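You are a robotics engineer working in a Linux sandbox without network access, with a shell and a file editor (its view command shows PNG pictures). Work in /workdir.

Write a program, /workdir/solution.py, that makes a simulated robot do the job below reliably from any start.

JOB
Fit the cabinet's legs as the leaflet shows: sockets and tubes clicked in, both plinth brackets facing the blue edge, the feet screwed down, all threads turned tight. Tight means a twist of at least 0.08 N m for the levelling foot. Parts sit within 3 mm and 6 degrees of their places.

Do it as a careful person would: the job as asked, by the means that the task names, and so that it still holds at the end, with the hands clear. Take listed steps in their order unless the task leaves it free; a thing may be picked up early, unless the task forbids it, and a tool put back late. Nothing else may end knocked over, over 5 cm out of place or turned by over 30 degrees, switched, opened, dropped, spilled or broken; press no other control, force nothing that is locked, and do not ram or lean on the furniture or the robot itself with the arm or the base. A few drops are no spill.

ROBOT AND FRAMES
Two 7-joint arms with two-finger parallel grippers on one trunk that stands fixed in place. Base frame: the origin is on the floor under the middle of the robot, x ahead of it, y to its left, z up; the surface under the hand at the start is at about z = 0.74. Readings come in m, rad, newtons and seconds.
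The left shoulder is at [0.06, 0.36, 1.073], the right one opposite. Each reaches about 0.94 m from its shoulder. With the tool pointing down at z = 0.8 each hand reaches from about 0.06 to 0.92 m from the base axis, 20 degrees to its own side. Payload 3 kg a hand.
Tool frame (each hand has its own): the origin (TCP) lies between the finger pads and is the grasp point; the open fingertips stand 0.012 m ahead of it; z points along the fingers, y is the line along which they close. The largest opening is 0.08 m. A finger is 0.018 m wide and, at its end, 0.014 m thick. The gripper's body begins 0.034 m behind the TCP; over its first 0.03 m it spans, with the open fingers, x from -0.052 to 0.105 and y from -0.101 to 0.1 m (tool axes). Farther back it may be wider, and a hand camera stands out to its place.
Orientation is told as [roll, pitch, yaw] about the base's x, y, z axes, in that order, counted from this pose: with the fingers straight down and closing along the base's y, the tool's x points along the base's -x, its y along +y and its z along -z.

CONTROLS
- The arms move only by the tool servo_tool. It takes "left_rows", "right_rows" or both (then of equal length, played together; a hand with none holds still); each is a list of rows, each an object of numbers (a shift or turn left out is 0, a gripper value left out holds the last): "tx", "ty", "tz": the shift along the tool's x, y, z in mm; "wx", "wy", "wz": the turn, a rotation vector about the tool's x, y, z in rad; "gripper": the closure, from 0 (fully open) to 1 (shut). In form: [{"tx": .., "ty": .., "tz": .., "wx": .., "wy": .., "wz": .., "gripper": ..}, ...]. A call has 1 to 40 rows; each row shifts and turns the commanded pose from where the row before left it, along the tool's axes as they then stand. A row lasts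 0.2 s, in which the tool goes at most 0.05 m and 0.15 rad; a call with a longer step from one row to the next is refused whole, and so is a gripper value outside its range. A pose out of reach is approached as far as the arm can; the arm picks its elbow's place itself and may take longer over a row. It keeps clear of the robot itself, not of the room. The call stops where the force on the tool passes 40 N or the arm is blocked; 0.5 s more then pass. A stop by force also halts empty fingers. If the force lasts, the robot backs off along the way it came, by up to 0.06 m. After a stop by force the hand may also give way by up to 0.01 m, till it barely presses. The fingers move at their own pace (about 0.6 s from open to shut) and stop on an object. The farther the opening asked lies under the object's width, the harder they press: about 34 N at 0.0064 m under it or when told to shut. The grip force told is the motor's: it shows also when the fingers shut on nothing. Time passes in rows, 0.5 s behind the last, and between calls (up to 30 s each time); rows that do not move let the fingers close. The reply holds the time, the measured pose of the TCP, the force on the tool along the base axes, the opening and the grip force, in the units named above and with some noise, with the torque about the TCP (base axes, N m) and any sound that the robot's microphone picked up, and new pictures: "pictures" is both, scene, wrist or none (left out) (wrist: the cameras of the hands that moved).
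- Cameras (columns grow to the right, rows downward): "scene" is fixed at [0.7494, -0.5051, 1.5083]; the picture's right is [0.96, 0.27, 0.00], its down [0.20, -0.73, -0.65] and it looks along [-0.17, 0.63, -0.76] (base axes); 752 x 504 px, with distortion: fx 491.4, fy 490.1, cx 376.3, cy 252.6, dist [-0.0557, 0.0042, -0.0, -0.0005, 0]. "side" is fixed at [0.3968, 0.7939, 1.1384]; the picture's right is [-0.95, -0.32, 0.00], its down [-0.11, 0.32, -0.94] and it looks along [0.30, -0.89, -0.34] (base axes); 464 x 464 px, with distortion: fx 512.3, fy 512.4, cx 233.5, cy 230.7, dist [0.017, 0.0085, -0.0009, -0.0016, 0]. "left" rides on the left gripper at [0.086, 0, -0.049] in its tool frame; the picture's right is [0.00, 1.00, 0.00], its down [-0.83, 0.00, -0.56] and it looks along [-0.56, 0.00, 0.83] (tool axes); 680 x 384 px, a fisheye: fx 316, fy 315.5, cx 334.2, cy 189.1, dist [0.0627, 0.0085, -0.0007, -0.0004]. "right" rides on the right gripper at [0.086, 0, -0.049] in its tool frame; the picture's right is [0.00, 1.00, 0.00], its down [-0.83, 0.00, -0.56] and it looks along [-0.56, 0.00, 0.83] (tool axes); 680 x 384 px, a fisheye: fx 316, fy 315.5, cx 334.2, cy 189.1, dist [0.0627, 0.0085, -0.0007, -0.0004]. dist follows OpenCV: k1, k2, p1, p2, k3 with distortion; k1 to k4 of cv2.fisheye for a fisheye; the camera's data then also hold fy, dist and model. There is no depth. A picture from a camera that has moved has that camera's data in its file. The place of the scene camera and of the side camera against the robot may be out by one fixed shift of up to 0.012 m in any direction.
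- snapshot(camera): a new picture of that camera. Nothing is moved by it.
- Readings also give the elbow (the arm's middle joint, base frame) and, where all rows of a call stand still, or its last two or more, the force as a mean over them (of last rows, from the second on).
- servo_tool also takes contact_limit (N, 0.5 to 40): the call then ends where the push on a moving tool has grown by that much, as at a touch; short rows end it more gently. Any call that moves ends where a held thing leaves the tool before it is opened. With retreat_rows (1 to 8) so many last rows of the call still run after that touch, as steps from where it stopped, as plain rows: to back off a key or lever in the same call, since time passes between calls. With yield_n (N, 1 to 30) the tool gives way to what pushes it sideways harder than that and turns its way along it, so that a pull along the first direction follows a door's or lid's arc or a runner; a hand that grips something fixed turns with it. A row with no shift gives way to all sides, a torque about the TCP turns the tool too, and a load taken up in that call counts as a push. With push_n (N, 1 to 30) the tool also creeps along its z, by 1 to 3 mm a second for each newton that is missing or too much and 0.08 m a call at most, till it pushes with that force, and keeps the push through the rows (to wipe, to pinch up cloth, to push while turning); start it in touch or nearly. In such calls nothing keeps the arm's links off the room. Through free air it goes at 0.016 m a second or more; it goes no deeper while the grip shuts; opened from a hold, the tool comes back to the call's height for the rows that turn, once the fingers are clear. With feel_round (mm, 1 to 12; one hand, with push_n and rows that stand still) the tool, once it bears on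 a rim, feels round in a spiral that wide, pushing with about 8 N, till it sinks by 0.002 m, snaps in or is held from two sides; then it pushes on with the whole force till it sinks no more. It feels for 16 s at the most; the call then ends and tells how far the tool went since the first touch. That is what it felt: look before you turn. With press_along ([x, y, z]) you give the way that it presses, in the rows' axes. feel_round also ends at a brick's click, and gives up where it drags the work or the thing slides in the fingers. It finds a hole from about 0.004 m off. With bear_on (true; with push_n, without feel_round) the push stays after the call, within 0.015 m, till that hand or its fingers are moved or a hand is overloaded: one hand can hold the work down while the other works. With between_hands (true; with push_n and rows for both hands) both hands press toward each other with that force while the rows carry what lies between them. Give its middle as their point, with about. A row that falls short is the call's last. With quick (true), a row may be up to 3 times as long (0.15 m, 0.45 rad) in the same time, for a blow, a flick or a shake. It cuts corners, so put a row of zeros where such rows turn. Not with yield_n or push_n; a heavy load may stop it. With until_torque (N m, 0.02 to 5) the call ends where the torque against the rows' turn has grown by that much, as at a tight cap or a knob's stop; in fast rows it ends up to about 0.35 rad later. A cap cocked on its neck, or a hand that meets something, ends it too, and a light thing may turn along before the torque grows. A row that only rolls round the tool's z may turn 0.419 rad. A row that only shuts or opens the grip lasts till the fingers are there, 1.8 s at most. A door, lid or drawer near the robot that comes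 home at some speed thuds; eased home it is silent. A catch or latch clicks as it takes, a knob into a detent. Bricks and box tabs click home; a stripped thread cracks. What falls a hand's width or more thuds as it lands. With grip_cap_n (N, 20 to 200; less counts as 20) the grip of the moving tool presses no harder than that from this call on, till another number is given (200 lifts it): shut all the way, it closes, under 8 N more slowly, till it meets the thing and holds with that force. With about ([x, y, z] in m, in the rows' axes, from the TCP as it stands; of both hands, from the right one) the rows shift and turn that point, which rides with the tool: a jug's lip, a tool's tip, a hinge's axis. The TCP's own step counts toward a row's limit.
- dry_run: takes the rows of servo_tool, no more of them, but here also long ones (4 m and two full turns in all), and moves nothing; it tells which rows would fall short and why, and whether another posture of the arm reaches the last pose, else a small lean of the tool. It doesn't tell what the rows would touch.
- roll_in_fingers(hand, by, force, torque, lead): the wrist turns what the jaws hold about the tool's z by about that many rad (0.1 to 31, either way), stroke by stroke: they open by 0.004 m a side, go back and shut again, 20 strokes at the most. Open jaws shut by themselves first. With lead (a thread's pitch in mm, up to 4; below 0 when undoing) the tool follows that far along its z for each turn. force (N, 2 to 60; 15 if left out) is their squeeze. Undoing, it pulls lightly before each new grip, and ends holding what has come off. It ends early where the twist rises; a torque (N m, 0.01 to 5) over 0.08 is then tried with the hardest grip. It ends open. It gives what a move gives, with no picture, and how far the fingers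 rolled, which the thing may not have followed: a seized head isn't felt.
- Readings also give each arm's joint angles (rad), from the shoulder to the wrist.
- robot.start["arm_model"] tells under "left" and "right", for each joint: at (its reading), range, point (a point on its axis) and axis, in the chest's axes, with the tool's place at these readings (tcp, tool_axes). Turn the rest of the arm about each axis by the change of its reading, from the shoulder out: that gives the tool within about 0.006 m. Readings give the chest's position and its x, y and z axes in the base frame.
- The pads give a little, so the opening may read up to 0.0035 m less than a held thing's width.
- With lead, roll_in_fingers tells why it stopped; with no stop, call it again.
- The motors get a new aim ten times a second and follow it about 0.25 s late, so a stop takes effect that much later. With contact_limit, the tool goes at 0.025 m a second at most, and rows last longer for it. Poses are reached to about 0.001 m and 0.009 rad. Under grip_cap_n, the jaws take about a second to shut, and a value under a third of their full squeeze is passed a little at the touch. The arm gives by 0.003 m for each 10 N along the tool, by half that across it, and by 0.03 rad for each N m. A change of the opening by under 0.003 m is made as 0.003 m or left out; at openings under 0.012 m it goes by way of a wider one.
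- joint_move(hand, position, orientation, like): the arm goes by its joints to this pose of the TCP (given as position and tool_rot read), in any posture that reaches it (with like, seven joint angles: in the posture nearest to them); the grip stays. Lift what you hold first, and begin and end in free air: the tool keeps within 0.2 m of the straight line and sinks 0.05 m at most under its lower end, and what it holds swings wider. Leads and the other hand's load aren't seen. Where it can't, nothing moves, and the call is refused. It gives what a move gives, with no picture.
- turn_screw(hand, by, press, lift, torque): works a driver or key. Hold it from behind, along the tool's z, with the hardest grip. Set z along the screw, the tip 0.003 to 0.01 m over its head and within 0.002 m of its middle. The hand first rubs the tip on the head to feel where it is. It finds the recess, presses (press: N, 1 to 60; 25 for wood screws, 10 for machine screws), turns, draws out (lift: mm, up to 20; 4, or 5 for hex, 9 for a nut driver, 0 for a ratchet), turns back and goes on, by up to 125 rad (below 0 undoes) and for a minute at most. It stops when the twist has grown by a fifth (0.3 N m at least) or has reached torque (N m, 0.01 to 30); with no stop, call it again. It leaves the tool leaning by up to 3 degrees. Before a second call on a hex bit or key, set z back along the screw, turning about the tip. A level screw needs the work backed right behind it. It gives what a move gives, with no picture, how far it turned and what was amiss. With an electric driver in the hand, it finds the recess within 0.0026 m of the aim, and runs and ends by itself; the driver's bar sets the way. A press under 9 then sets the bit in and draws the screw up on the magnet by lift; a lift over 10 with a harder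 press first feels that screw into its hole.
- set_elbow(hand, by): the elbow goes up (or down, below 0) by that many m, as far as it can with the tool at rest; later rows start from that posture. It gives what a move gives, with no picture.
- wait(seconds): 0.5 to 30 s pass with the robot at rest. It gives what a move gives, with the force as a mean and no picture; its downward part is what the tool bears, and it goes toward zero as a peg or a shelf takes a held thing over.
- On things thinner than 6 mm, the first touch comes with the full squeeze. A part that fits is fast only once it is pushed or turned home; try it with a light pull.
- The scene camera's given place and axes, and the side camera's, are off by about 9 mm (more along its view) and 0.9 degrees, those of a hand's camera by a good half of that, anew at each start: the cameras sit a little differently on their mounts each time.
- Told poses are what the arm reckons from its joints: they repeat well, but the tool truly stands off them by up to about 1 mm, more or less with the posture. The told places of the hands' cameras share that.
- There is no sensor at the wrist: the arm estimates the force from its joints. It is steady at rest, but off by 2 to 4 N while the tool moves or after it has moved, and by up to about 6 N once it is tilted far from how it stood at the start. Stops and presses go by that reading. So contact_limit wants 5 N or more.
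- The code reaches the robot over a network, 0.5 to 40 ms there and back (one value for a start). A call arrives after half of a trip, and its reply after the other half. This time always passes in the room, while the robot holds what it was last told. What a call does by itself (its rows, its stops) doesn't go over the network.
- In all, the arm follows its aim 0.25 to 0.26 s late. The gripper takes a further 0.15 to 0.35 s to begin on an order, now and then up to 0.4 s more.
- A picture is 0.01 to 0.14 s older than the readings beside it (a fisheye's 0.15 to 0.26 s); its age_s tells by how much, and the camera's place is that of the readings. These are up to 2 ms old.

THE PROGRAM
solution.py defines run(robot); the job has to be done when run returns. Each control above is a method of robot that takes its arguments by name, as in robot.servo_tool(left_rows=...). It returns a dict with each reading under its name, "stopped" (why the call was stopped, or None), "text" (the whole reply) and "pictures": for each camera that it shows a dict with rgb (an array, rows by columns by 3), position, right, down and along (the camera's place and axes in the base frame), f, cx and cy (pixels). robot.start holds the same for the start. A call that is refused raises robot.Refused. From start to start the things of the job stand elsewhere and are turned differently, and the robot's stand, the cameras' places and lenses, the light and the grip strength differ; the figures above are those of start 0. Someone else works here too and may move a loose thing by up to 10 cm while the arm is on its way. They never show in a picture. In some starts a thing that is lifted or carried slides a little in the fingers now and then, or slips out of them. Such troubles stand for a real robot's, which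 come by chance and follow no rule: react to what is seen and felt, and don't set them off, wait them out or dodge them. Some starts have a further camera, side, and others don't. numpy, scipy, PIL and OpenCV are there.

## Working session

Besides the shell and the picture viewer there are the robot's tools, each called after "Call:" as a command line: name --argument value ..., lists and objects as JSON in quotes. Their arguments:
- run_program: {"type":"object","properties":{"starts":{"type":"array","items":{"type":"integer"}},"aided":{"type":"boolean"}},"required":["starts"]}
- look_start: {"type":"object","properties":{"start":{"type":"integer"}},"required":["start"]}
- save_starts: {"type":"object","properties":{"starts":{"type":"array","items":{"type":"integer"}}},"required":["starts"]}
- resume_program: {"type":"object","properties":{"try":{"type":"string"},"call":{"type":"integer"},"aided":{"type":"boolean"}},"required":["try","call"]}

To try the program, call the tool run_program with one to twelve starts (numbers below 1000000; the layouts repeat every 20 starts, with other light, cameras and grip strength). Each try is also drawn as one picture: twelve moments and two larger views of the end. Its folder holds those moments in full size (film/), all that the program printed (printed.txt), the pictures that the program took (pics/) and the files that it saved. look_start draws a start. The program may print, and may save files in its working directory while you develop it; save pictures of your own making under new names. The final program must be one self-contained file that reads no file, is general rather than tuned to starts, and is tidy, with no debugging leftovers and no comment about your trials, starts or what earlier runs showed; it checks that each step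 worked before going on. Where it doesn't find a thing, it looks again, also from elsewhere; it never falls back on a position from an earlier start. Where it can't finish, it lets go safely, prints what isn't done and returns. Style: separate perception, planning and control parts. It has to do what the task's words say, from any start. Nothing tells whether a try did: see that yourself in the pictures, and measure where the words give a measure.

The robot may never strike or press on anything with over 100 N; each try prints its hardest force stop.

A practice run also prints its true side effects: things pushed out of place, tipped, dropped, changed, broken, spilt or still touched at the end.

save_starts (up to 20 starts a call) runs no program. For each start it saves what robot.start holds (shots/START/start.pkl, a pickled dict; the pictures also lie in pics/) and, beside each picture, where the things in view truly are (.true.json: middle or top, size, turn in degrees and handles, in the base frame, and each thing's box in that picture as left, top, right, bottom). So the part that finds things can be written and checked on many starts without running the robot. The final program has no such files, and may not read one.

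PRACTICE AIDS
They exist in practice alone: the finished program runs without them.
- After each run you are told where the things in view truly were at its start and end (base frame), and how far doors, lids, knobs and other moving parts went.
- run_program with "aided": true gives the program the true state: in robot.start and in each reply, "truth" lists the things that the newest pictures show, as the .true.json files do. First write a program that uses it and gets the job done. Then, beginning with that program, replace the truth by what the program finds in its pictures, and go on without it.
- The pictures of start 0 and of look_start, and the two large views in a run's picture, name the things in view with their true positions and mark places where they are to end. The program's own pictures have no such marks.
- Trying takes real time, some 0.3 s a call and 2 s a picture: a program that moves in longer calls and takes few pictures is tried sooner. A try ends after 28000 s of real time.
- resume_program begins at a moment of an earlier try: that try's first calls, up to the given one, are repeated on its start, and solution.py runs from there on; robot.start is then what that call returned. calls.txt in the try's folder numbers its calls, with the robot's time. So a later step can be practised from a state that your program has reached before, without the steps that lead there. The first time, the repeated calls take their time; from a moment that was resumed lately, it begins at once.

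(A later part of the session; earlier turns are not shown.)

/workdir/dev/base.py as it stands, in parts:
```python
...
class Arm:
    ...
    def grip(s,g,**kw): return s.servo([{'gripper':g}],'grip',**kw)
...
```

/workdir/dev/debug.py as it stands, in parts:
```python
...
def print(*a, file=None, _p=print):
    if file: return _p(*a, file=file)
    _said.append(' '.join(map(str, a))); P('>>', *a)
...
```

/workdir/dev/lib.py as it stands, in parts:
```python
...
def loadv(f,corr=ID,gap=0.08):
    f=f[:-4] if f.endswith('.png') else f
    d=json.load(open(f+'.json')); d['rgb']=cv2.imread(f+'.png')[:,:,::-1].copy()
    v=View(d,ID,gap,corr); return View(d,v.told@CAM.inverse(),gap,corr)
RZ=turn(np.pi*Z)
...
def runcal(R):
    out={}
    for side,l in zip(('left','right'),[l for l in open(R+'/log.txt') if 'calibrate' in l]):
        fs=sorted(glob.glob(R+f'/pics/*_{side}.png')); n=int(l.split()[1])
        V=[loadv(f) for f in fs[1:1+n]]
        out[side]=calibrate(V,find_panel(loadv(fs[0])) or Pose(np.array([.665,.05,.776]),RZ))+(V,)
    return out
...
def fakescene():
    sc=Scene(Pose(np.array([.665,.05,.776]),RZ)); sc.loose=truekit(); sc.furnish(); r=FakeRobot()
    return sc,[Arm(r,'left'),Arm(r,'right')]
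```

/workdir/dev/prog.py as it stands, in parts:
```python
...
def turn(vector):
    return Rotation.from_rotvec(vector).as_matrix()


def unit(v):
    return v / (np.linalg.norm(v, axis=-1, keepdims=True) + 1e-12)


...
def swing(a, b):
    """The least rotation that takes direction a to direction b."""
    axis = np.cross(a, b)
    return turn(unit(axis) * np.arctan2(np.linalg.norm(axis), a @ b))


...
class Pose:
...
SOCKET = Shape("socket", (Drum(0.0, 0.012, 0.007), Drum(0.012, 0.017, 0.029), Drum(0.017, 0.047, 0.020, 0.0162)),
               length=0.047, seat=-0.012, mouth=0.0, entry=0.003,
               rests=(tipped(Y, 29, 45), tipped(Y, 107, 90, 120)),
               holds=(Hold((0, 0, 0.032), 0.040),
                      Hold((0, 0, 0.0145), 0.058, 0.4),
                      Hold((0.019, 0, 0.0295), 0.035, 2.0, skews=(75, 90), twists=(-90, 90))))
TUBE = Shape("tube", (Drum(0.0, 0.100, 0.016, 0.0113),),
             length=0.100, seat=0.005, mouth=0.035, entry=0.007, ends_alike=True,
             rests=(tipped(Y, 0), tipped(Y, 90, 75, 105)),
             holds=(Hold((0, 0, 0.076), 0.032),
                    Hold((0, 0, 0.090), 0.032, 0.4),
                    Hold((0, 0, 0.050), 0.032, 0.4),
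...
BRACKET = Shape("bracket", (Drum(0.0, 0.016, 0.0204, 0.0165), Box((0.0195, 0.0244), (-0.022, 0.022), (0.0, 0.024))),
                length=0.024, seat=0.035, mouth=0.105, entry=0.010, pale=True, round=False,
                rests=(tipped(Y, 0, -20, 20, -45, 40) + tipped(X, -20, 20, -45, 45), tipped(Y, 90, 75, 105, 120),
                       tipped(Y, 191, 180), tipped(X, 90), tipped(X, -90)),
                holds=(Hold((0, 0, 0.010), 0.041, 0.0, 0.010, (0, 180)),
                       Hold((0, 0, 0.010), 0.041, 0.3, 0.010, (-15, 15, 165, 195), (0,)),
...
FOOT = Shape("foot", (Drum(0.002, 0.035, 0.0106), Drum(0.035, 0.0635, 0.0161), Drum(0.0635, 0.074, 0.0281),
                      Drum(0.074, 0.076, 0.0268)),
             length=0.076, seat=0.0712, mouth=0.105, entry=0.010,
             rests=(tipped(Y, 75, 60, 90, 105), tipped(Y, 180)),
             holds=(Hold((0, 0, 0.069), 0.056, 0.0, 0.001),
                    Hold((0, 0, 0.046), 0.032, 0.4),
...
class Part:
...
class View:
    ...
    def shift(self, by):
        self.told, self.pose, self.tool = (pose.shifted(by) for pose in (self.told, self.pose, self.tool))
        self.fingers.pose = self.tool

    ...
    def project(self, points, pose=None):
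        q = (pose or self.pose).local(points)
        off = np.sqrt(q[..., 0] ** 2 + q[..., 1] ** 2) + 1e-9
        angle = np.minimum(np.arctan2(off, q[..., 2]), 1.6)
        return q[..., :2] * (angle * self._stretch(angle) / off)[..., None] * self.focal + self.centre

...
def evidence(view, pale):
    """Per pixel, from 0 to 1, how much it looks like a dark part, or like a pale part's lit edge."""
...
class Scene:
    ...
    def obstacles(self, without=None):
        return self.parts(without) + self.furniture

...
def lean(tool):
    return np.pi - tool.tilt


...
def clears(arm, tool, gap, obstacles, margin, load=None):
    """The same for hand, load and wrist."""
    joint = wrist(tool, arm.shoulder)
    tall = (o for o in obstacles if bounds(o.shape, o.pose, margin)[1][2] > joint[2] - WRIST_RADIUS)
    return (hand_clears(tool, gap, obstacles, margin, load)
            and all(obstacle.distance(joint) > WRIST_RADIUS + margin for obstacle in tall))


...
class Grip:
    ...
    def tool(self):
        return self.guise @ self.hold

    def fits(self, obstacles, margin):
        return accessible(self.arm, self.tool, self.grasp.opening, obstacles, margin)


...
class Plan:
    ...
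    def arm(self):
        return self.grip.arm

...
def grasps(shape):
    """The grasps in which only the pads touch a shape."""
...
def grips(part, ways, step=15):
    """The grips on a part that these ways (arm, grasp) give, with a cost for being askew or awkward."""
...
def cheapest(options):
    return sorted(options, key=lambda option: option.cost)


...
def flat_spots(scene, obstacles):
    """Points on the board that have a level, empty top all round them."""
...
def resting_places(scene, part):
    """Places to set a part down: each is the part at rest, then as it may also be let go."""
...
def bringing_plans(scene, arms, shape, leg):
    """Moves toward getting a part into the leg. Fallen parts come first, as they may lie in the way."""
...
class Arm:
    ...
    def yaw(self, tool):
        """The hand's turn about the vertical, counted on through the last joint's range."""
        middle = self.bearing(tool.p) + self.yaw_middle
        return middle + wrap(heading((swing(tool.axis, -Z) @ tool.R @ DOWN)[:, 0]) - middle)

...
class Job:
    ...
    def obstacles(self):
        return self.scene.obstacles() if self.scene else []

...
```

```bash
cd /workdir/dev && cat > t20.py <<'EOF'
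from mc import *
def case(shape,pose,fitted,keep,legi):
    sc,arms=fakescene()
    for l,n in zip(sc.legs,fitted): l.fitted=l.needs[:n]
    sc.loose=[p for p in sc.loose if keep(p)]
    p=Part(shape,pose); sc.loose.append(p); return sc,arms,p,sc.legs[legi]
def diag(sc,arms,p,leg):
    t=time.time(); ob=sc.obstacles(p); G=grips(p,list(product(arms,grasps(p.shape))))
    F=[g for g in G if g.fits(ob,.004)]
    print(p.shape.name,'grips',len(G),'fit',len(F),[(g.arm.side[0],round(g.grasp.width*1e3),round(np.degrees(lean(g.tool)))) for g in cheapest(F)[:6]],'spots',len(flat_spots(sc,ob)),'places',len(resting_places(sc,p)))
    from collections import Counter
    C=Counter()
    for g in G:
        for o in ob:
            if not clears(g.arm,g.tool,g.grasp.opening,[o],.004): C[o.shape.name+str((o.pose.p[:2]*1e3).round().astype(int))]+=1
    print('  blockers',C.most_common(6))
    pl=next(prog.bringing_plans(sc,arms,p.shape,leg),None)
    print('  plan',pl and (pl.enters,pl.grip.part is p,pl.grip.arm.side,pl.grip.grasp.width,np.degrees(lean(pl.grip.tool))),'%.0fs'%(time.time()-t))
def R(yaw): return turn(np.radians(yaw+90)*Z)@RZ
CASES=dict(
 c=lambda:case(BRACKET,Pose(np.array([.760,.245,.758]),R(-96)),(2,2,2,2),lambda p:p.shape is FOOT,0),
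 c2=lambda:case(BRACKET,Pose(np.array([.769,.251,.758]),R(-76)),(2,2,2,2),lambda p:p.shape is FOOT,0),
 c3=lambda:case(BRACKET,Pose(np.array([.635,-.097,.776]),R(-91)),(2,2,2,2),lambda p:p.shape is FOOT,0),
 d=lambda:case(SOCKET,Pose(np.array([.671,.2968,.7595]),swing(Z,unit(np.array([.011,.004,.0215])))),(1,1,1,0),lambda p:p.shape is not SOCKET,3),
 t=lambda:case(TUBE,Pose(np.array([.7135,-.1515,.773]),swing(Z,unit(np.array([-.0385,.0285,.012])))),(2,1,2,2),lambda p:p.shape in(FOOT,BRACKET),1))
if __name__=='__main__':
    for k in sys.argv[1:] or CASES: print(k); diag(*CASES[k]())
EOF
OMP_NUM_THREADS=1 python3 t20.py
```

```text
c
bracket grips 48 fit 0 [] spots 14 places 836
  blockers [('tube[755 150]', 40), ('wood[665  50]', 39), ('socket[755 150]', 35), ('panel[665  50]', 29), ('leaflet[917  50]', 25), ('wood[715 263]', 18)]
  plan None 1s
c2
bracket grips 39 fit 0 [] spots 14 places 836
  blockers [('wood[665  50]', 27), ('tube[755 150]', 26), ('socket[755 150]', 25), ('leaflet[917  50]', 22), ('panel[665  50]', 6), ('wood[715 263]', 3)]
  plan None 1s
c3
bracket grips 86 fit 0 [] spots 14 places 836
  blockers [('foot[ 630 -163]', 79), ('tube[575 -50]', 62), ('foot[ 540 -163]', 16), ('tube[755 -50]', 14), ('socket[575 -50]', 8), ('wood[ 630 -163]', 7)]
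  plan None 2s
d
socket grips 233 fit 0 [] spots 13 places 312
  blockers [('tube[715 263]', 216), ('tube[715 353]', 198), ('wood[665  50]', 196), ('wood[715 263]', 91), ('bracket[790 308]', 89), ('wood[630 353]', 74)]
  plan None 2s
t
tube grips 469 fit 0 [] spots 12 places 252
  blockers [('foot[ 630 -163]', 428), ('wood[665  50]', 374), ('wood[ 630 -163]', 304), ('tube[755 -50]', 277), ('panel[665  50]', 236), ('foot[ 630 -253]', 175)]
  plan None 2s
```

```bash
cd /workdir/dev && cat > t21.py <<'EOF'
from t20 import *
from collections import Counter
print(Counter((round(g.width*1e3),round(np.degrees(lean(g.hold)))) for g in grasps(BRACKET)))
sc,arms,p,leg=CASES['c']()
ob=sc.obstacles(p)
for g in grips(p,list(product(arms,grasps(p.shape)))):
    print(g.arm.side[0],round(g.grasp.width*1e3),'lean',round(np.degrees(lean(g.tool))),'yaw',round(np.degrees(g.arm.yaw(g.tool))),(g.tool.p*1e3).round(),[o.shape.name+str((o.pose.p[:2]*1e3).round().astype(int)) for o in ob if not clears(g.arm,g.tool,g.grasp.opening,[o],.004)])
EOF
OMP_NUM_THREADS=1 python3 t21.py | cut -c1-400 | head -40
```

```text
Counter({(7, 180): 38, (7, 0): 16, (16, 90): 10, (41, 0): 6, (41, 165): 4, (41, 150): 4, (41, 135): 4, (41, 120): 4, (41, 105): 4, (41, 90): 4, (41, 75): 4, (41, 60): 4, (41, 45): 4, (41, 30): 4, (41, 15): 4, (45, 165): 4, (45, 150): 4, (45, 135): 4, (45, 120): 4, (45, 105): 4, (45, 90): 4, (45, 75): 4, (45, 60): 4, (45, 45): 4, (45, 30): 4, (45, 15): 4, (44, 165): 4, (44, 150): 4, (44, 135): 4, (
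l 41 lean 15 yaw -186 [763. 245. 778.] ['socket[755 150]', 'tube[755 150]', 'wood[665  50]', 'panel[665  50]', 'leaflet[917  50]']
l 41 lean 0 yaw -186 [760. 245. 778.] ['socket[755 150]', 'tube[755 150]', 'wood[665  50]', 'panel[665  50]', 'leaflet[917  50]']
l 41 lean 15 yaw -186 [757. 245. 778.] ['socket[755 150]', 'tube[755 150]', 'wood[665  50]', 'panel[665  50]']
l 41 lean 15 yaw -6 [757. 245. 778.] ['socket[755 150]', 'tube[755 150]', 'wood[665  50]', 'panel[665  50]']
l 41 lean 0 yaw -6 [760. 245. 778.] ['socket[755 150]', 'tube[755 150]', 'wood[665  50]', 'panel[665  50]']
l 41 lean 15 yaw -6 [763. 245. 778.] ['socket[755 150]', 'tube[755 150]', 'wood[665  50]', 'panel[665  50]']
l 41 lean 0 yaw -201 [760. 245. 778.] ['socket[755 150]', 'tube[755 150]', 'wood[665  50]', 'panel[665  50]']
l 41 lean 0 yaw -171 [760. 245. 778.] ['socket[755 150]', 'tube[755 150]', 'wood[665  50]', 'panel[665  50]', 'leaflet[917  50]']
l 41 lean 0 yaw -21 [760. 245. 778.] ['socket[755 150]', 'tube[755 150]', 'wood[665  50]', 'panel[665  50]']
l 41 lean 0 yaw 9 [760. 245. 778.] ['socket[755 150]', 'tube[755 150]', 'wood[665  50]', 'panel[665  50]']
l 45 lean 60 yaw 84 [757. 238. 772.] ['socket[755 150]', 'tube[755 150]', 'wood[0 0]', 'wood[665  50]', 'wood[665  50]', 'panel[665  50]', 'leaflet[917  50]', 'wood[715 263]']
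l 45 lean 45 yaw 84 [757. 240. 774.] ['socket[755 150]', 'tube[755 150]', 'wood[0 0]', 'wood[665  50]', 'wood[665  50]', 'panel[665  50]', 'leaflet[917  50]', 'wood[715 263]']
l 45 lean 30 yaw 84 [758. 241. 775.] ['socket[755 150]', 'tube[755 150]', 'wood[665  50]', 'wood[665  50]', 'panel[665  50]', 'leaflet[917  50]', 'wood[715 263]']
l 45 lean 15 yaw 84 [758. 243. 776.] ['socket[755 150]', 'tube[755 150]', 'wood[715 263]']
l 45 lean 0 yaw 84 [758. 245. 776.] ['tube[755 150]', 'leaflet[917  50]', 'wood[715 263]']
l 45 lean 15 yaw 84 [758. 247. 776.] ['tube[755 150]', 'leaflet[917  50]', 'wood[715 263]']
l 45 lean 30 yaw 84 [758. 249. 775.] ['leaflet[917  50]', 'wood[715 263]']
l 45 lean 45 yaw 84 [759. 251. 774.] ['wood[665  50]', 'leaflet[917  50]', 'wood[630 263]', 'wood[630 353]', 'wood[715 263]']
l 45 lean 60 yaw 84 [759. 252. 772.] ['wood[665  50]', 'leaflet[917  50]', 'wood[630 263]', 'wood[630 353]', 'wood[715 263]']
l 45 lean 60 yaw -96 [759. 252. 772.] ['wood[0 0]', 'wood[665  50]', 'leaflet[917  50]', 'wood[630 263]', 'wood[630 353]', 'wood[715 263]']
l 45 lean 45 yaw -96 [759. 251. 774.] ['wood[0 0]', 'wood[665  50]', 'leaflet[917  50]', 'wood[630 263]', 'wood[630 353]', 'wood[715 263]']
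l 45 lean 30 yaw -96 [758. 249. 775.] ['wood[665  50]', 'leaflet[917  50]', 'wood[715 263]']
l 45 lean 15 yaw -96 [758. 247. 776.] ['leaflet[917  50]', 'wood[715 263]']
l 45 lean 0 yaw -96 [758. 245. 776.] ['leaflet[917  50]', 'wood[715 263]']
l 45 lean 15 yaw -96 [758. 243. 776.] ['tube[755 150]', 'wood[715 263]']
l 45 lean 30 yaw -96 [758. 241. 775.] ['socket[755 150]', 'tube[755 150]', 'leaflet[917  50]', 'wood[715 263]']
l 45 lean 45 yaw -96 [757. 240. 774.] ['socket[755 150]', 'tube[755 150]', 'wood[665  50]', 'wood[665  50]', 'panel[665  50]', 'leaflet[917  50]', 'wood[715 263]']
l 45 lean 60 yaw -96 [757. 238. 772.] ['socket[755 150]', 'tube[755 150]', 'wood[665  50]', 'wood[665  50]', 'panel[665  50]', 'leaflet[917  50]', 'wood[715 263]']
l 44 lean 15 yaw -186 [740. 247. 780.] ['socket[755 150]', 'tube[755 150]', 'wood[665  50]', 'panel[665  50]', 'leaflet[917  50]']
l 44 lean 0 yaw -186 [738. 247. 780.] ['socket[755 150]', 'tube[755 150]', 'wood[665  50]', 'panel[665  50]']
l 44 lean 15 yaw -186 [736. 247. 780.] ['tube[755 150]', 'wood[665  50]', 'panel[665  50]']
l 44 lean 15 yaw -6 [736. 247. 780.] ['tube[755 150]', 'wood[665  50]', 'panel[665  50]']
l 44 lean 0 yaw -6 [738. 247. 780.] ['socket[755 150]', 'tube[755 150]', 'wood[665  50]', 'panel[665  50]']
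l 44 lean 15 yaw -6 [740. 247. 780.] ['socket[755 150]', 'tube[755 150]', 'wood[665  50]', 'panel[665  50]']
l 7 lean 0 yaw -186 [758. 228. 778.] ['socket[755 150]', 'tube[755 150]', 'wood[665  50]', 'panel[665  50]']
l 7 lean 0 yaw -6 [758. 228. 778.] ['socket[755 150]', 'tube[755 150]', 'wood[665  50]', 'panel[665  50]']
l 7 lean 0 yaw -176 [761. 228. 778.] ['socket[755 150]', 'tube[755 150]', 'wood[665  50]', 'panel[665  50]', 'leaflet[917  50]']
l 7 lean 0 yaw 4 [761. 228. 778.] ['socket[755 150]', 'tube[755 150]', 'wood[665  50]', 'panel[665  50]']
l 7 lean 0 yaw -166 [764. 228. 778.] ['socket[755 150]', 'tube[755 150]', 'wood[665  50]', 'panel[665  50]', 'leaflet[917  50]']
```

```bash
cd /workdir/dev && cat > t22.py <<'EOF'
from lib import *
import prog
def station_views(R,k,after='FAULT drop bracket'):
    """views before the k-th find_parts after a marker"""
    cal=runcal(R); L=open(R+'/log.txt').read().split('\n')
    fs=sorted(glob.glob(R+'/pics/*.png'),key=lambda f:int(os.path.basename(f).split('_')[0])); fs=[f for f in fs if '/000_' not in f and 'scene' not in f]
    idx=[i for i,l in enumerate(L) if l.rstrip().endswith('PIC')]
    m=[i for i,l in enumerate(L) if after in l][0]; F=[i for i,l in enumerate(L) if 'find_parts' in l and i>m]
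    lo=F[k-1] if k else m; V=[]
    for f,i in zip(fs,idx):
        if lo<i<F[k] and 'look_round' in L[i]:
            side='left' if 'left' in f else 'right'
            v=loadv(f,cal[side][0]); v.shift(cal['left'][1].p-cal[side][1].p); V.append(v)
    return V,cal['left'][1]
if __name__=='__main__':
    R='/workdir/runs/023_start102'
    V,panel=station_views(R,0); V2,_=station_views(R,3)
    c=np.array([.561,-.118,.780]); ims=[];ev=[]
    for v in V+V2:
        q=v.project(c).astype(int); h=50
        cr=lambda a:cv2.resize(np.pad(a,((h,h),(h,h),(0,0)))[q[1]:q[1]+2*h,q[0]:q[0]+2*h],None,fx=2,fy=2,interpolation=cv2.INTER_CUBIC)
        ims.append(cr(v.raw)); ev.append(cr(np.dstack([(255*evidence(v,True)).astype(np.uint8)]*3)))
    cv2.imwrite('a.png',np.vstack([np.hstack(ims),np.hstack(ev)])[:,:,::-1])
EOF
python3 t22.py
```

```text
(no output)
```

View /workdir/dev/a.png

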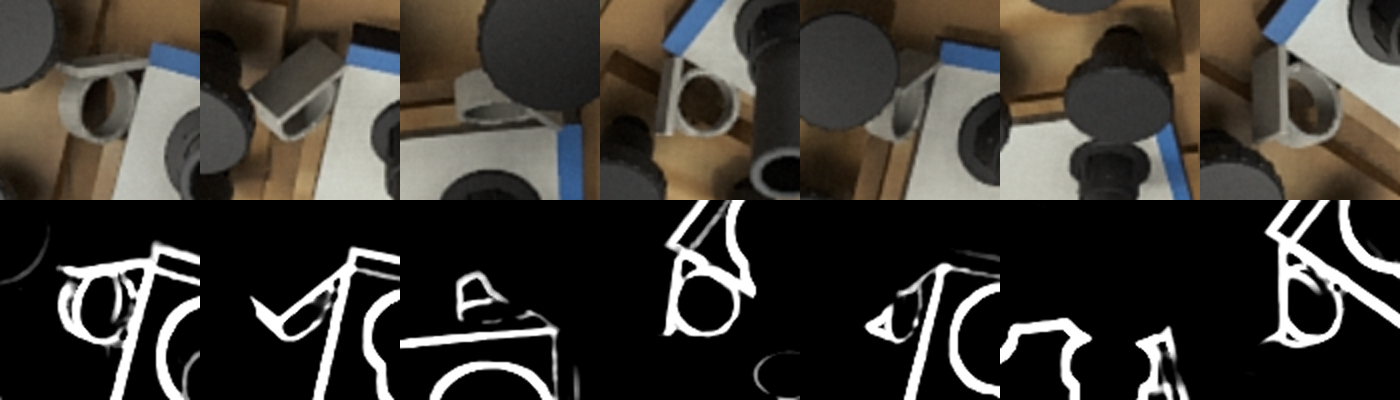

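```bash
cd /workdir; ls; wc -l src/*; cat build.sh; cat src/1_models.py
```

```text
__pycache__
build.sh
dev
pics
runs
shots
solution.py
src
src_019
start0
  328 src/1_models.py
  255 src/2_perception.py
  171 src/3_search.py
  425 src/4_planning.py
  204 src/5_control.py
  424 src/6_job.py
 1807 total
#!/bin/bash
# build.sh [extra files]: assemble solution.py from src/
cd /workdir; cat src/[1-9]_*.py "$@" > solution.py; python3 -m py_compile solution.py && wc -l solution.py
"""Fits four legs (socket, tube, plinth bracket, levelling foot) to a cabinet's floor panel.

Sections: models, perception, planning, control, the job. Lengths are in m, angles in rad.
"""
from dataclasses import dataclass, field
from functools import cached_property, lru_cache
from itertools import combinations, islice, product, takewhile

import cv2
import numpy as np
from scipy import ndimage
from scipy.optimize import least_squares
from scipy.spatial.transform import Rotation

# ======================================================================================
# Models: poses, solids, the parts and the hand
# ======================================================================================

X, Y, Z = np.eye(3)
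DOWN = np.diag([-1.0, 1.0, -1.0])  # tool axes with the fingers straight down


class Setback(Exception):
    """A step did not go as planned; look again and try anew."""


class Impasse(Setback):
    """A setback that is not worth many more tries."""


def turn(vector):
    return Rotation.from_rotvec(vector).as_matrix()


def unit(v):
    return v / (np.linalg.norm(v, axis=-1, keepdims=True) + 1e-12)


def wrap(angle):
    return (angle + np.pi) % (2 * np.pi) - np.pi


def angles(step):
    """A full turn in steps of so many degrees."""
    return np.radians(np.arange(-180, 180, step))


def heading(v):
    return np.arctan2(v[1], v[0])


def apart(a, b):
    """Horizontal distance of two points."""
    return float(np.hypot(a[0] - b[0], a[1] - b[1]))


def swing(a, b):
    """The least rotation that takes direction a to direction b."""
    axis = np.cross(a, b)
    return turn(unit(axis) * np.arctan2(np.linalg.norm(axis), a @ b))


@dataclass(frozen=True, eq=False)
class Pose:
    p: np.ndarray
    R: np.ndarray = field(default_factory=lambda: np.eye(3))

    def __call__(self, points):
        return points @ self.R.T + self.p

    def __matmul__(self, other):
        return Pose(self(other.p), self.R @ other.R)

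    def local(self, points):
        return (points - self.p) @ self.R

    def inverse(self):
        return Pose(-self.p @ self.R, self.R.T)

    def shifted(self, by):
        return Pose(self.p + by, self.R)

    def at_height(self, z):
        return self.shifted((z - self.p[2]) * Z)

    def turned(self, rotation, about):
        return Pose(about + rotation @ (self.p - about), rotation @ self.R)

    @property
    def axis(self):
        return self.R[:, 2]

    @property
    def tilt(self):
        return float(np.arccos(np.clip(self.R[2, 2], -1, 1)))


def slab_span(origin, rays, low, high):
    """Ray lengths at which rays enter and leave the space between two planes."""
    rays = np.where(np.abs(rays) < 1e-9, 1e-9, rays)
    a, b = (low - origin) / rays, (high - origin) / rays
    return np.minimum(a, b), np.maximum(a, b)


def pipe_span(origin, rays, radius):
    """Ray lengths at which rays enter and leave an endless cylinder about z."""
    a = (rays[:, :2] ** 2).sum(1) + 1e-12
    b = rays[:, :2] @ origin[:2] / a
    square = b * b - (origin[:2] @ origin[:2] - radius ** 2) / a
    root = np.where(square > 0, np.sqrt(np.abs(square)), -np.inf)
    return -b - root, -b + root


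@dataclass(frozen=True)
class Drum:
    """A cylinder about z, hollow if it has a bore."""
    low: float
    high: float
    radius: float
    bore: float = 0.0

    def cast(self, origin, rays):
        slab, pipe = slab_span(origin[2], rays[:, 2], self.low, self.high), pipe_span(origin, rays, self.radius)
        enter, leave = np.maximum(slab[0], pipe[0]), np.minimum(slab[1], pipe[1])
        if self.bore:
            hollow = pipe_span(origin, rays, self.bore)
            enter = np.where((hollow[0] < enter) & (enter < hollow[1]), hollow[1], enter)
        return np.where((enter <= leave) & (enter > 0), enter, np.inf)

    def distance(self, points):
        r = np.hypot(points[..., 0], points[..., 1])
        out = np.maximum(r - self.radius, self.bore - r) if self.bore else r - self.radius
        along = np.maximum(self.low - points[..., 2], points[..., 2] - self.high)
        return np.hypot(np.maximum(out, 0), np.maximum(along, 0)) + np.minimum(np.maximum(out, along), 0)

    def _round(self, radius, step):
        marks = np.linspace(0, 2 * np.pi, max(8, int(2 * np.pi * radius / step)), endpoint=False)
        return np.stack([np.cos(marks), np.sin(marks), 0 * marks], 1)

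    def edges(self, eye, step):
        """Points and tangents of the rims and of the side lines as seen from the eye."""
        for radius, z in product({self.radius, self.bore} - {0.0}, {self.low, self.high}):
            out = self._round(radius, min(step, radius / 5))
            yield radius * out + z * Z, np.cross(Z, out)
        heights = np.arange(self.low + step / 2, self.high, step)[:, None]
        spread = np.arccos(min(1.0, self.radius / (np.hypot(*eye[:2]) + 1e-9)))
        for angle in heading(eye) + np.array([-spread, spread]):
            yield self.radius * turn(angle * Z)[:, 0] + heights * Z, np.tile(Z, (len(heights), 1))

    def corners(self):
        return np.array(list(product(*[(-self.radius, self.radius)] * 2, (self.low, self.high))))

    def skin(self, step):
        heights = np.linspace(self.low, self.high, 2 + int((self.high - self.low) / step))
        return np.vstack([self.radius * self._round(self.radius, step) + z * Z for z in heights])


class Box:
    def __init__(self, x, y, z):
        self.low, self.high = np.sort([x, y, z], axis=1).T

    def cast(self, origin, rays):
        enter, leave = slab_span(origin, rays, self.low, self.high)
        enter, leave = enter.max(1), leave.min(1)
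        return np.where((enter <= leave) & (enter > 0), enter, np.inf)

    def distance(self, points):
        out = np.maximum(self.low - points, points - self.high)
        return np.linalg.norm(np.maximum(out, 0), axis=-1) + np.minimum(out.max(-1), 0)

    def edges(self, eye, step):
        for k in range(3):
            marks = np.arange(step / 2, self.high[k] - self.low[k], step)[:, None]
            for corner in self.corners():
                if corner[k] == self.low[k]:
                    yield corner + marks * np.eye(3)[k], np.tile(np.eye(3)[k], (len(marks), 1))

    def corners(self):
        return np.array(list(product(*zip(self.low, self.high))))

    def skin(self, step):
        grid = np.array(list(product(*[np.linspace(a, b, 2 + int((b - a) / step))
                                       for a, b in zip(self.low, self.high)])))
        return grid[self.distance(grid) > -1e-6]


@dataclass(frozen=True)
class Hold:
    """A place to grip a part, in its own frame, and the hand's turns there in degrees."""
    point: tuple
    width: float
    cost: float = 0.0
    depth: float = 0.003                       # how far ahead of the TCP that point lies
    rolls: tuple = (0,)                        # about the part's axis
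    skews: tuple = tuple(range(-180, 180, 15))  # of the fingers from that axis
    twists: tuple = (0,)                       # about the fingers, so that they shut aslant


@dataclass(frozen=True, eq=False)
class Shape:
    """A kind of thing. Its origin is the middle of its lower end as fitted, z its axis."""
    name: str
    solids: tuple
    length: float = 0.0
    seat: float = 0.0      # height of the origin over the panel when fitted
    mouth: float = 0.0     # height over the panel of the rim that it has to pass
    entry: float = 0.0     # how far past that rim it is led before it may be let go
    holds: tuple = ()
    rests: tuple = ()      # each a turn in which it rests on a flat top, then turns from which it falls to that
    pale: bool = False     # light grey, else dark grey
    round: bool = True
    ends_alike: bool = False

    def cast(self, origin, rays):
        return np.min([solid.cast(origin, rays) for solid in self.solids], axis=0)

    def distance(self, points):
        return np.min([solid.distance(points) for solid in self.solids], axis=0)

    @cached_property
    def skin(self):
        return np.vstack([solid.skin(0.008) for solid in self.solids])

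    @cached_property
    def corners(self):
        return np.vstack([solid.corners() for solid in self.solids])


def tipped(axis, *degrees):
    return tuple(turn(np.radians(angle) * axis) for angle in degrees)


def wall_holds():
    """Holds on the bracket's ring with one finger inside it, which suit any turn of the hand."""
    return tuple(Hold(tuple(turn(np.radians(angle) * Z) @ (0.0171, 0, height)), 0.0066, 0.6, 0.010,
                      (angle - 90, angle + 90), (skew,))
                 for height, skew in ((0.010, 0), (0.006, 180)) for angle in range(90, 271, 10))


HOLE = Shape("hole", (Drum(-0.0001, 0.0, 0.0075),))
SOCKET = Shape("socket", (Drum(0.0, 0.012, 0.007), Drum(0.012, 0.017, 0.029), Drum(0.017, 0.047, 0.020, 0.0162)),
               length=0.047, seat=-0.012, mouth=0.0, entry=0.003,
               rests=(tipped(Y, 29, 45), tipped(Y, 107, 90, 120)),
               holds=(Hold((0, 0, 0.032), 0.040),
                      Hold((0, 0, 0.0145), 0.058, 0.4),
                      Hold((0.019, 0, 0.0295), 0.035, 2.0, skews=(75, 90), twists=(-90, 90))))
TUBE = Shape("tube", (Drum(0.0, 0.100, 0.016, 0.0113),),
             length=0.100, seat=0.005, mouth=0.035, entry=0.007, ends_alike=True,
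             rests=(tipped(Y, 0), tipped(Y, 90, 75, 105)),
             holds=(Hold((0, 0, 0.076), 0.032),
                    Hold((0, 0, 0.090), 0.032, 0.4),
                    Hold((0, 0, 0.050), 0.032, 0.4),
                    *(Hold((0, 0, z), 0.032, 2.0, skews=(-90, 90), twists=(-35, -20, 20, 35)) for z in (0.05, 0.08))))
BRACKET = Shape("bracket", (Drum(0.0, 0.016, 0.0204, 0.0165), Box((0.0195, 0.0244), (-0.022, 0.022), (0.0, 0.024))),
                length=0.024, seat=0.035, mouth=0.105, entry=0.010, pale=True, round=False,
                rests=(tipped(Y, 0, -20, 20, -45, 40) + tipped(X, -20, 20, -45, 45), tipped(Y, 90, 75, 105, 120),
                       tipped(Y, 191, 180), tipped(X, 90), tipped(X, -90)),
                holds=(Hold((0, 0, 0.010), 0.041, 0.0, 0.010, (0, 180)),
                       Hold((0, 0, 0.010), 0.041, 0.3, 0.010, (-15, 15, 165, 195), (0,)),
                       Hold((0.002, 0, 0.010), 0.045, 0.4, 0.008, (-90, 90)),
                       Hold((0.022, 0, 0.015), 0.044, 0.8, 0.007, (0, 180)),
                       Hold((-0.015, 0, 0.008), 0.016, 2.0, rolls=(120, 150, 180, 210, 240), skews=(90,),
                            twists=(-90, 90)),
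                       *wall_holds()))
FOOT = Shape("foot", (Drum(0.002, 0.035, 0.0106), Drum(0.035, 0.0635, 0.0161), Drum(0.0635, 0.074, 0.0281),
                      Drum(0.074, 0.076, 0.0268)),
             length=0.076, seat=0.0712, mouth=0.105, entry=0.010,
             rests=(tipped(Y, 75, 60, 90, 105), tipped(Y, 180)),
             holds=(Hold((0, 0, 0.069), 0.056, 0.0, 0.001),
                    Hold((0, 0, 0.046), 0.032, 0.4),
                    Hold((0, 0, 0.020), 0.021, 0.8),
                    Hold((0.028, 0, 0.0698), 0.0125, 2.0, skews=(90,), twists=(-90, 90))))
KIT = {SOCKET: 4, TUBE: 4, BRACKET: 2, FOOT: 4}  # in the leaflet's order

# The panel's origin is the middle of its top; its x axis points to the blue edge.
PANEL_HALF = np.array([0.14, 0.15])
HOLES = np.array([[x, y, 0.0] for x in (0.09, -0.09) for y in (0.10, -0.10)])
PANEL_THICKNESS = 0.018
TABLE_TOP = 0.74
THREAD_PITCH_MM = 4.0
THREAD_LENGTH = 0.012

WIDEST = 0.08
FINGER_WIDTH = 0.020
WRIST_RADIUS = 0.065
PALM = (Box((-0.033, 0.033), (-0.103, 0.103), (-0.11, -0.034)),
        Box((-0.055, 0.0), (-0.02, 0.02), (-0.085, -0.041)),
        Box((0.0, 0.108), (-0.018, 0.018), (-0.10, -0.045)),
        Box((-0.05, 0.05), (-0.10, 0.10), (-0.16, -0.11)),
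        Box((-0.05, 0.05), (-0.05, 0.05), (-0.27, -0.16)))


def fingers(gap):
    """The fingers' boxes in the tool frame at this opening."""
    steps = ((0.0, 0.014, -0.004, 0.012), (0.005, 0.022, -0.016, -0.004), (0.010, 0.027, -0.034, -0.016))
    return tuple(Box((-FINGER_WIDTH / 2, FINGER_WIDTH / 2),
                     (side * (gap / 2 + inner), side * (gap / 2 + outer)), (back, front))
                 for side in (-1, 1) for inner, outer, back, front in steps)


@dataclass(eq=False)
class Part:
    shape: Shape
    pose: Pose

    @property
    def middle(self):
        return self.pose(self.shape.length / 2 * Z)

    @property
    def points(self):
        return self.pose(self.shape.skin)

    @property
    def upright(self):
        return self.pose.tilt < 0.01

    def cast(self, eye, rays):
        return self.shape.cast(self.pose.local(eye), rays @ self.pose.R)

    def distance(self, points):
        return self.shape.distance(self.pose.local(points))

    def at(self, pose):
        return Part(self.shape, pose)

    def same(self, other):
        return other is not None and other.shape is self.shape and np.linalg.norm(other.middle - self.middle) < 0.012
```

```bash
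cd /workdir; cat src/2_perception.py
```

```text
# ======================================================================================
# Perception: the hand cameras, the panel and the poses of parts
# ======================================================================================

class View:
    """A hand camera's picture with its lens, its pose and the fingers that show in it."""

    def __init__(self, picture, tool, gap, correction):
        u, _, vt = np.linalg.svd(np.array([picture[k] for k in ("right", "down", "along")], float).T)
        self.told = Pose(np.array(picture["position"], float), u @ vt)
        self.pose = self.told @ correction
        self.tool = tool
        self.fingers = Part(Shape("fingers", fingers(gap - 0.004) + fingers(gap + 0.004)), tool)
        self.focal = np.array([picture["f"], picture.get("fy", picture["f"])])
        self.centre = np.array([picture["cx"], picture["cy"]])
        self.bend = [float(k) for k in picture["dist"][:4]]
        self.raw = np.asarray(picture["rgb"])[..., :3]
        self.size = np.array(self.raw.shape[1::-1])

    def shift(self, by):
        self.told, self.pose, self.tool = (pose.shifted(by) for pose in (self.told, self.pose, self.tool))
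        self.fingers.pose = self.tool

    def _stretch(self, angle):
        k, square = self.bend, angle * angle
        return 1 + square * (k[0] + square * (k[1] + square * (k[2] + square * k[3])))

    def project(self, points, pose=None):
        q = (pose or self.pose).local(points)
        off = np.sqrt(q[..., 0] ** 2 + q[..., 1] ** 2) + 1e-9
        angle = np.minimum(np.arctan2(off, q[..., 2]), 1.6)
        return q[..., :2] * (angle * self._stretch(angle) / off)[..., None] * self.focal + self.centre

    def rays(self, pixels):
        flat = (pixels - self.centre) / self.focal
        off = np.linalg.norm(flat, axis=-1, keepdims=True) + 1e-9
        angle = off
        for _ in range(6):
            angle = off / self._stretch(angle)
        return np.concatenate([flat / off * np.sin(angle), np.cos(angle)], -1) @ self.pose.R.T

    def on_level(self, pixels, z):
        rays = self.rays(pixels)
        return self.pose.p + rays * ((z - self.pose.p[2]) / np.minimum(rays[..., 2:], -1e-3))

    def shows(self, pixels, border=3):
        return ((pixels >= border) & (pixels < self.size - border - 1)).all(-1)

    def cover(self, parts, grow=0):
        """Mask of the pixels that these parts take up."""
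        mask = np.zeros(self.raw.shape[:2], np.uint8)
        for part in parts:
            for solid in part.shape.solids:
                pixels = self.project(part.pose(solid.skin(0.012)))
                if self.shows(pixels).any():
                    cv2.fillConvexPoly(mask, cv2.convexHull(np.round(pixels).astype(np.int32)), 1)
        return cv2.dilate(mask, np.ones((2 * grow + 1,) * 2, np.uint8)) > 0

    @cached_property
    def rgb(self):
        """The picture, lightly smoothed, with white at about 1."""
        smooth = cv2.GaussianBlur(self.raw.astype(np.float32), (0, 0), 0.7)
        return smooth / max(float(np.percentile(smooth[..., 1], 97)), 60.0)

    def channel(self, shape):
        """The colour in which a shape stands out best against wood."""
        return self.rgb[..., 2] if shape.pale else 0.7 * self.rgb[..., 0] + 0.3 * self.rgb[..., 1]


def sample(image, pixels):
    return ndimage.map_coordinates(image, [pixels[..., 1], pixels[..., 0]], order=1, mode="nearest")


def ramp(value, zero, one):
    return np.clip((value - zero) / (one - zero), 0, 1)


# ---- the panel and the cameras' mounts ----

def dark_spots(view):
    """Middles of the small dark spots that have white all round."""
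    light = view.rgb.min(2)
    around = cv2.morphologyEx(light, cv2.MORPH_CLOSE, np.ones((41, 41), np.uint8))
    depth = ramp(light / (around + 1e-3), 0.8, 0.55)
    labels, _ = ndimage.label((depth > 0.5) & (around > 0.55))
    spots = []
    for index, (rows, cols) in enumerate(ndimage.find_objects(labels), 1):
        if min(rows.start, cols.start) < 8 or max(rows.stop - rows.start, cols.stop - cols.start) > 40:
            continue
        patch = slice(rows.start - 8, rows.stop + 8), slice(cols.start - 8, cols.stop + 8)
        away = ndimage.distance_transform_edt(labels[patch] != index)
        rim = (light[patch] / around[patch])[(away > 4) & (away < 8)]
        if (away == 0).sum() >= 12 and rim.size and rim.min() > 0.78:
            row, col = ndimage.center_of_mass(depth[patch] * (away < 3))
            spots.append((patch[1].start + col, patch[0].start + row))
    return np.array(spots).reshape(-1, 2)


def blue_edge_score(view, panel):
    """How blue the panel's +x edge would be in this view."""
    strip = np.array([[[x, y, 0.0] for x in np.arange(0.115, 0.155, 0.003)] for y in np.linspace(-0.1, 0.1, 9)])
    pixels = view.project(panel(strip))
    blue = sample(view.rgb[..., 2] - view.rgb[..., 0], pixels) * view.shows(pixels)
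    return float(np.median(blue.max(1)))


def find_panel(view):
    """The panel's pose from its four holes and its blue edge, or None."""
    spots = dark_spots(view)
    rough = view.on_level(spots, TABLE_TOP + 2 * PANEL_THICKNESS)
    near = [i for i in range(len(spots)) if apart(rough[i], view.pose.p) < 0.7][:16]
    best, least = None, 1.5
    for four in map(list, combinations(near, 4)):
        middle = rough[four].mean(0)
        if np.abs(np.linalg.norm(rough[four] - middle, axis=1) / np.linalg.norm(HOLES[0]) - 1).max() > 0.25:
            continue
        for corner in rough[four]:
            guess = Pose(middle, turn((heading(corner - middle) - heading(HOLES[0])) * Z))
            seen = spots[four][np.linalg.norm(guess(HOLES)[:, None] - rough[four], axis=2).argmin(1)]
            fit = least_squares(lambda v: (view.project(Pose(v[:3], turn(v[3] * Z))(HOLES)) - seen).ravel(),
                                np.r_[middle, heading(guess.R[:, 0])], x_scale=0.01)
            panel, error = Pose(fit.x[:3], turn(fit.x[3] * Z)), np.sqrt(np.mean(fit.fun ** 2))
            if error < least and blue_edge_score(view, panel) > 0.12:
                best, least = panel, error
    return best


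def calibrate(views, panel):
    """Fit a camera's error on its mount and the panel's pose to the holes in several views."""
    spots = [dark_spots(view) for view in views]

    def unpack(v):
        return Pose(v[:3], turn(v[3:6])), Pose(panel.p + v[6:9], turn(v[9] * Z) @ panel.R)

    def misses(v):
        correction, moved = unpack(v)
        for view, seen in zip(views, spots):
            for pixel in view.project(moved(HOLES), view.told @ correction) if len(seen) else ():
                yield min(seen - pixel, key=np.linalg.norm)

    spread = np.array([0.006] * 3 + [0.01] * 3 + [0.03] * 3 + [0.1])
    v = np.zeros(10)
    for gate in (35, 6, 2.5):
        used = np.linalg.norm(list(misses(v)), axis=1) < gate
        v = least_squares(lambda v: np.r_[np.array(list(misses(v)))[used].ravel(), 0.4 * v / spread],
                          v, x_scale=spread, loss="soft_l1", f_scale=gate / 4).x
    if used.sum() < 12:
        raise Setback("too few holes seen to calibrate the camera")
    correction, panel = unpack(v)
    for view in views:
        view.pose = view.told @ correction
    return correction, panel


# ---- fitting a shape's edges to pictures ----

def contour(part, view, others):
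    """The edges of a part that should show in a view.

    Gives their points (part's frame), their pixels, their normals in the picture and the
    sign of the step in brightness along each normal (0 where it may be either).
    """
    eye = view.pose.p
    step = 4 * np.linalg.norm(part.middle - eye) / view.focal[0]
    lines = [line for solid in part.shape.solids for line in solid.edges(part.pose.local(eye), step)]
    points, tangents = (np.vstack(column) for column in zip(*lines))
    pixels = view.project(part.pose(points))
    along = unit(view.project(part.pose(points + 1e-4 * tangents)) - pixels)
    normals = along[:, ::-1] * (1, -1)
    depth = np.linalg.norm(part.pose(points) - eye, axis=1)
    others = [o for o in others + [view.fingers] if o is not part]
    keep, hits, shades = view.shows(pixels, 6), [], []
    for side in (-1, 1):
        rays = view.rays(pixels + 0.25 * side * normals)
        hit = part.cast(eye, rays)
        upward = part.distance(eye + rays * np.minimum(hit, 9)[:, None] + 1e-5 * Z) / 1e-5
        hits.append(hit)
        shades.append(np.where(hit < 9, np.clip(upward, 0, 1), 0.5 if part.shape.pale else 2.0))
    contrast = shades[1] - shades[0]
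    keep &= (np.abs(np.minimum(*hits) - depth) < 0.006) & (np.abs(contrast) > 0.45)
    outline = np.maximum(*hits) > 9
    unsure = np.maximum(*shades) < 0.7
    for side, hit in zip((-1, 1), hits):
        rays = view.rays(pixels[keep] + 3 * side * normals[keep])
        blocked = np.zeros(len(rays), bool)
        for other in others:
            reach = other.cast(eye, rays)
            blocked |= reach < depth[keep] - 0.005
            unsure[keep] |= (reach < 9) & (other.shape.name != "wood")
            if other.shape.length and other.shape.pale == part.shape.pale or other is view.fingers:
                blocked |= (reach < 9) & (hit[keep] > 9)
        keep[keep] = ~blocked
    signs = np.sign(contrast) * ~(part.shape.pale & outline & unsure)
    return points[keep], pixels[keep], normals[keep], signs[keep], outline[keep]


def nearest_edges(image, pixels, normals, signs, window):
    """For each pixel, the offset along its normal of the best edge, and that edge's strength."""
    offsets = np.arange(-window - 1, window + 1.01, 0.5)
    lines = pixels[:, None] + offsets[:, None] * normals[:, None]
    sideways = (normals[:, ::-1] * (1, -1))[:, None]
    profile = sum(sample(image, lines + k * sideways) for k in (-1, 0, 1)) / 3
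    slope = profile[:, 2:] - profile[:, :-2]
    slope = np.where(signs[:, None] == 0, np.abs(slope), slope * signs[:, None])
    before, at, after = slope[:, :-2], slope[:, 1:-1], slope[:, 2:]
    strength = np.where((at >= before) & (at > after), at / (profile[:, 2:-2] + 0.15), 0)
    best = (np.sqrt(np.maximum(strength, 0)) * np.exp(-0.5 * (offsets[2:-2] / window) ** 2)).argmax(1)
    pick = np.arange(len(pixels)), best
    nudge = 0.25 * (before[pick] - after[pick]) / np.minimum(before[pick] - 2 * at[pick] + after[pick], -1e-6)
    return offsets[2:-2][best] + np.clip(nudge, -0.25, 0.25), strength[pick]


def refine(part, views, others, spread, axes=np.eye(3), pivot=None, windows=(6, 3, 2)):
    """Move a part so that its edges meet those in the pictures.

    spread tells how far it may be off along and about the axes. Gives the pose and the
    share of its outline that the pictures bear out.
    """
    spread, pivot = np.array(spread, float), part.middle if pivot is None else pivot
    others = [other for other in others if other is not part]
    images = [view.channel(part.shape) for view in views]

    def moved(v):
        rotation = turn(axes @ (v * spread)[3:])
        if part.shape.round:
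            rotation = swing(part.pose.axis, rotation @ part.pose.axis)
        return part.pose.turned(rotation, pivot).shifted(axes @ (v * spread)[:3])

    def misfit(v):
        pose = moved(v)
        return np.concatenate([((view.project(pose(points)) - found) * normals).sum(1)
                               for view, points, found, normals in marks])

    v = np.zeros(6)
    for window in windows:
        marks, strengths, counts = [], [], []
        for view, image in zip(views, images):
            points, pixels, normals, signs, outline = contour(part.at(moved(v)), view, others)
            offsets, strength = nearest_edges(image, pixels, normals, signs, window)
            marks.append((view, points, pixels + offsets[:, None] * normals, normals))
            strengths.append(strength)
            counts.append(outline | part.shape.pale)
        strength, counts = np.concatenate(strengths), np.concatenate(counts)
        trust = ramp(strength, 0.02, 0.12)
        if (trust > 0).sum() < 12:
            return part.pose, 0.0
        for _ in range(3):
            error = misfit(v)
            slopes = np.stack([(misfit(v + 1e-3 * d) - error) / 1e-3 for d in np.eye(6)], 1)
            weighted = slopes.T * (trust / (1 + (3 * error / window) ** 2))
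            v = v - np.linalg.solve(weighted @ slopes + np.eye(6), weighted @ error + v)
    met = (np.abs(misfit(v)) < 1.3) & (strength > 0.03)
    return moved(v), float(met[counts].sum() / max(counts.sum(), 20))
```

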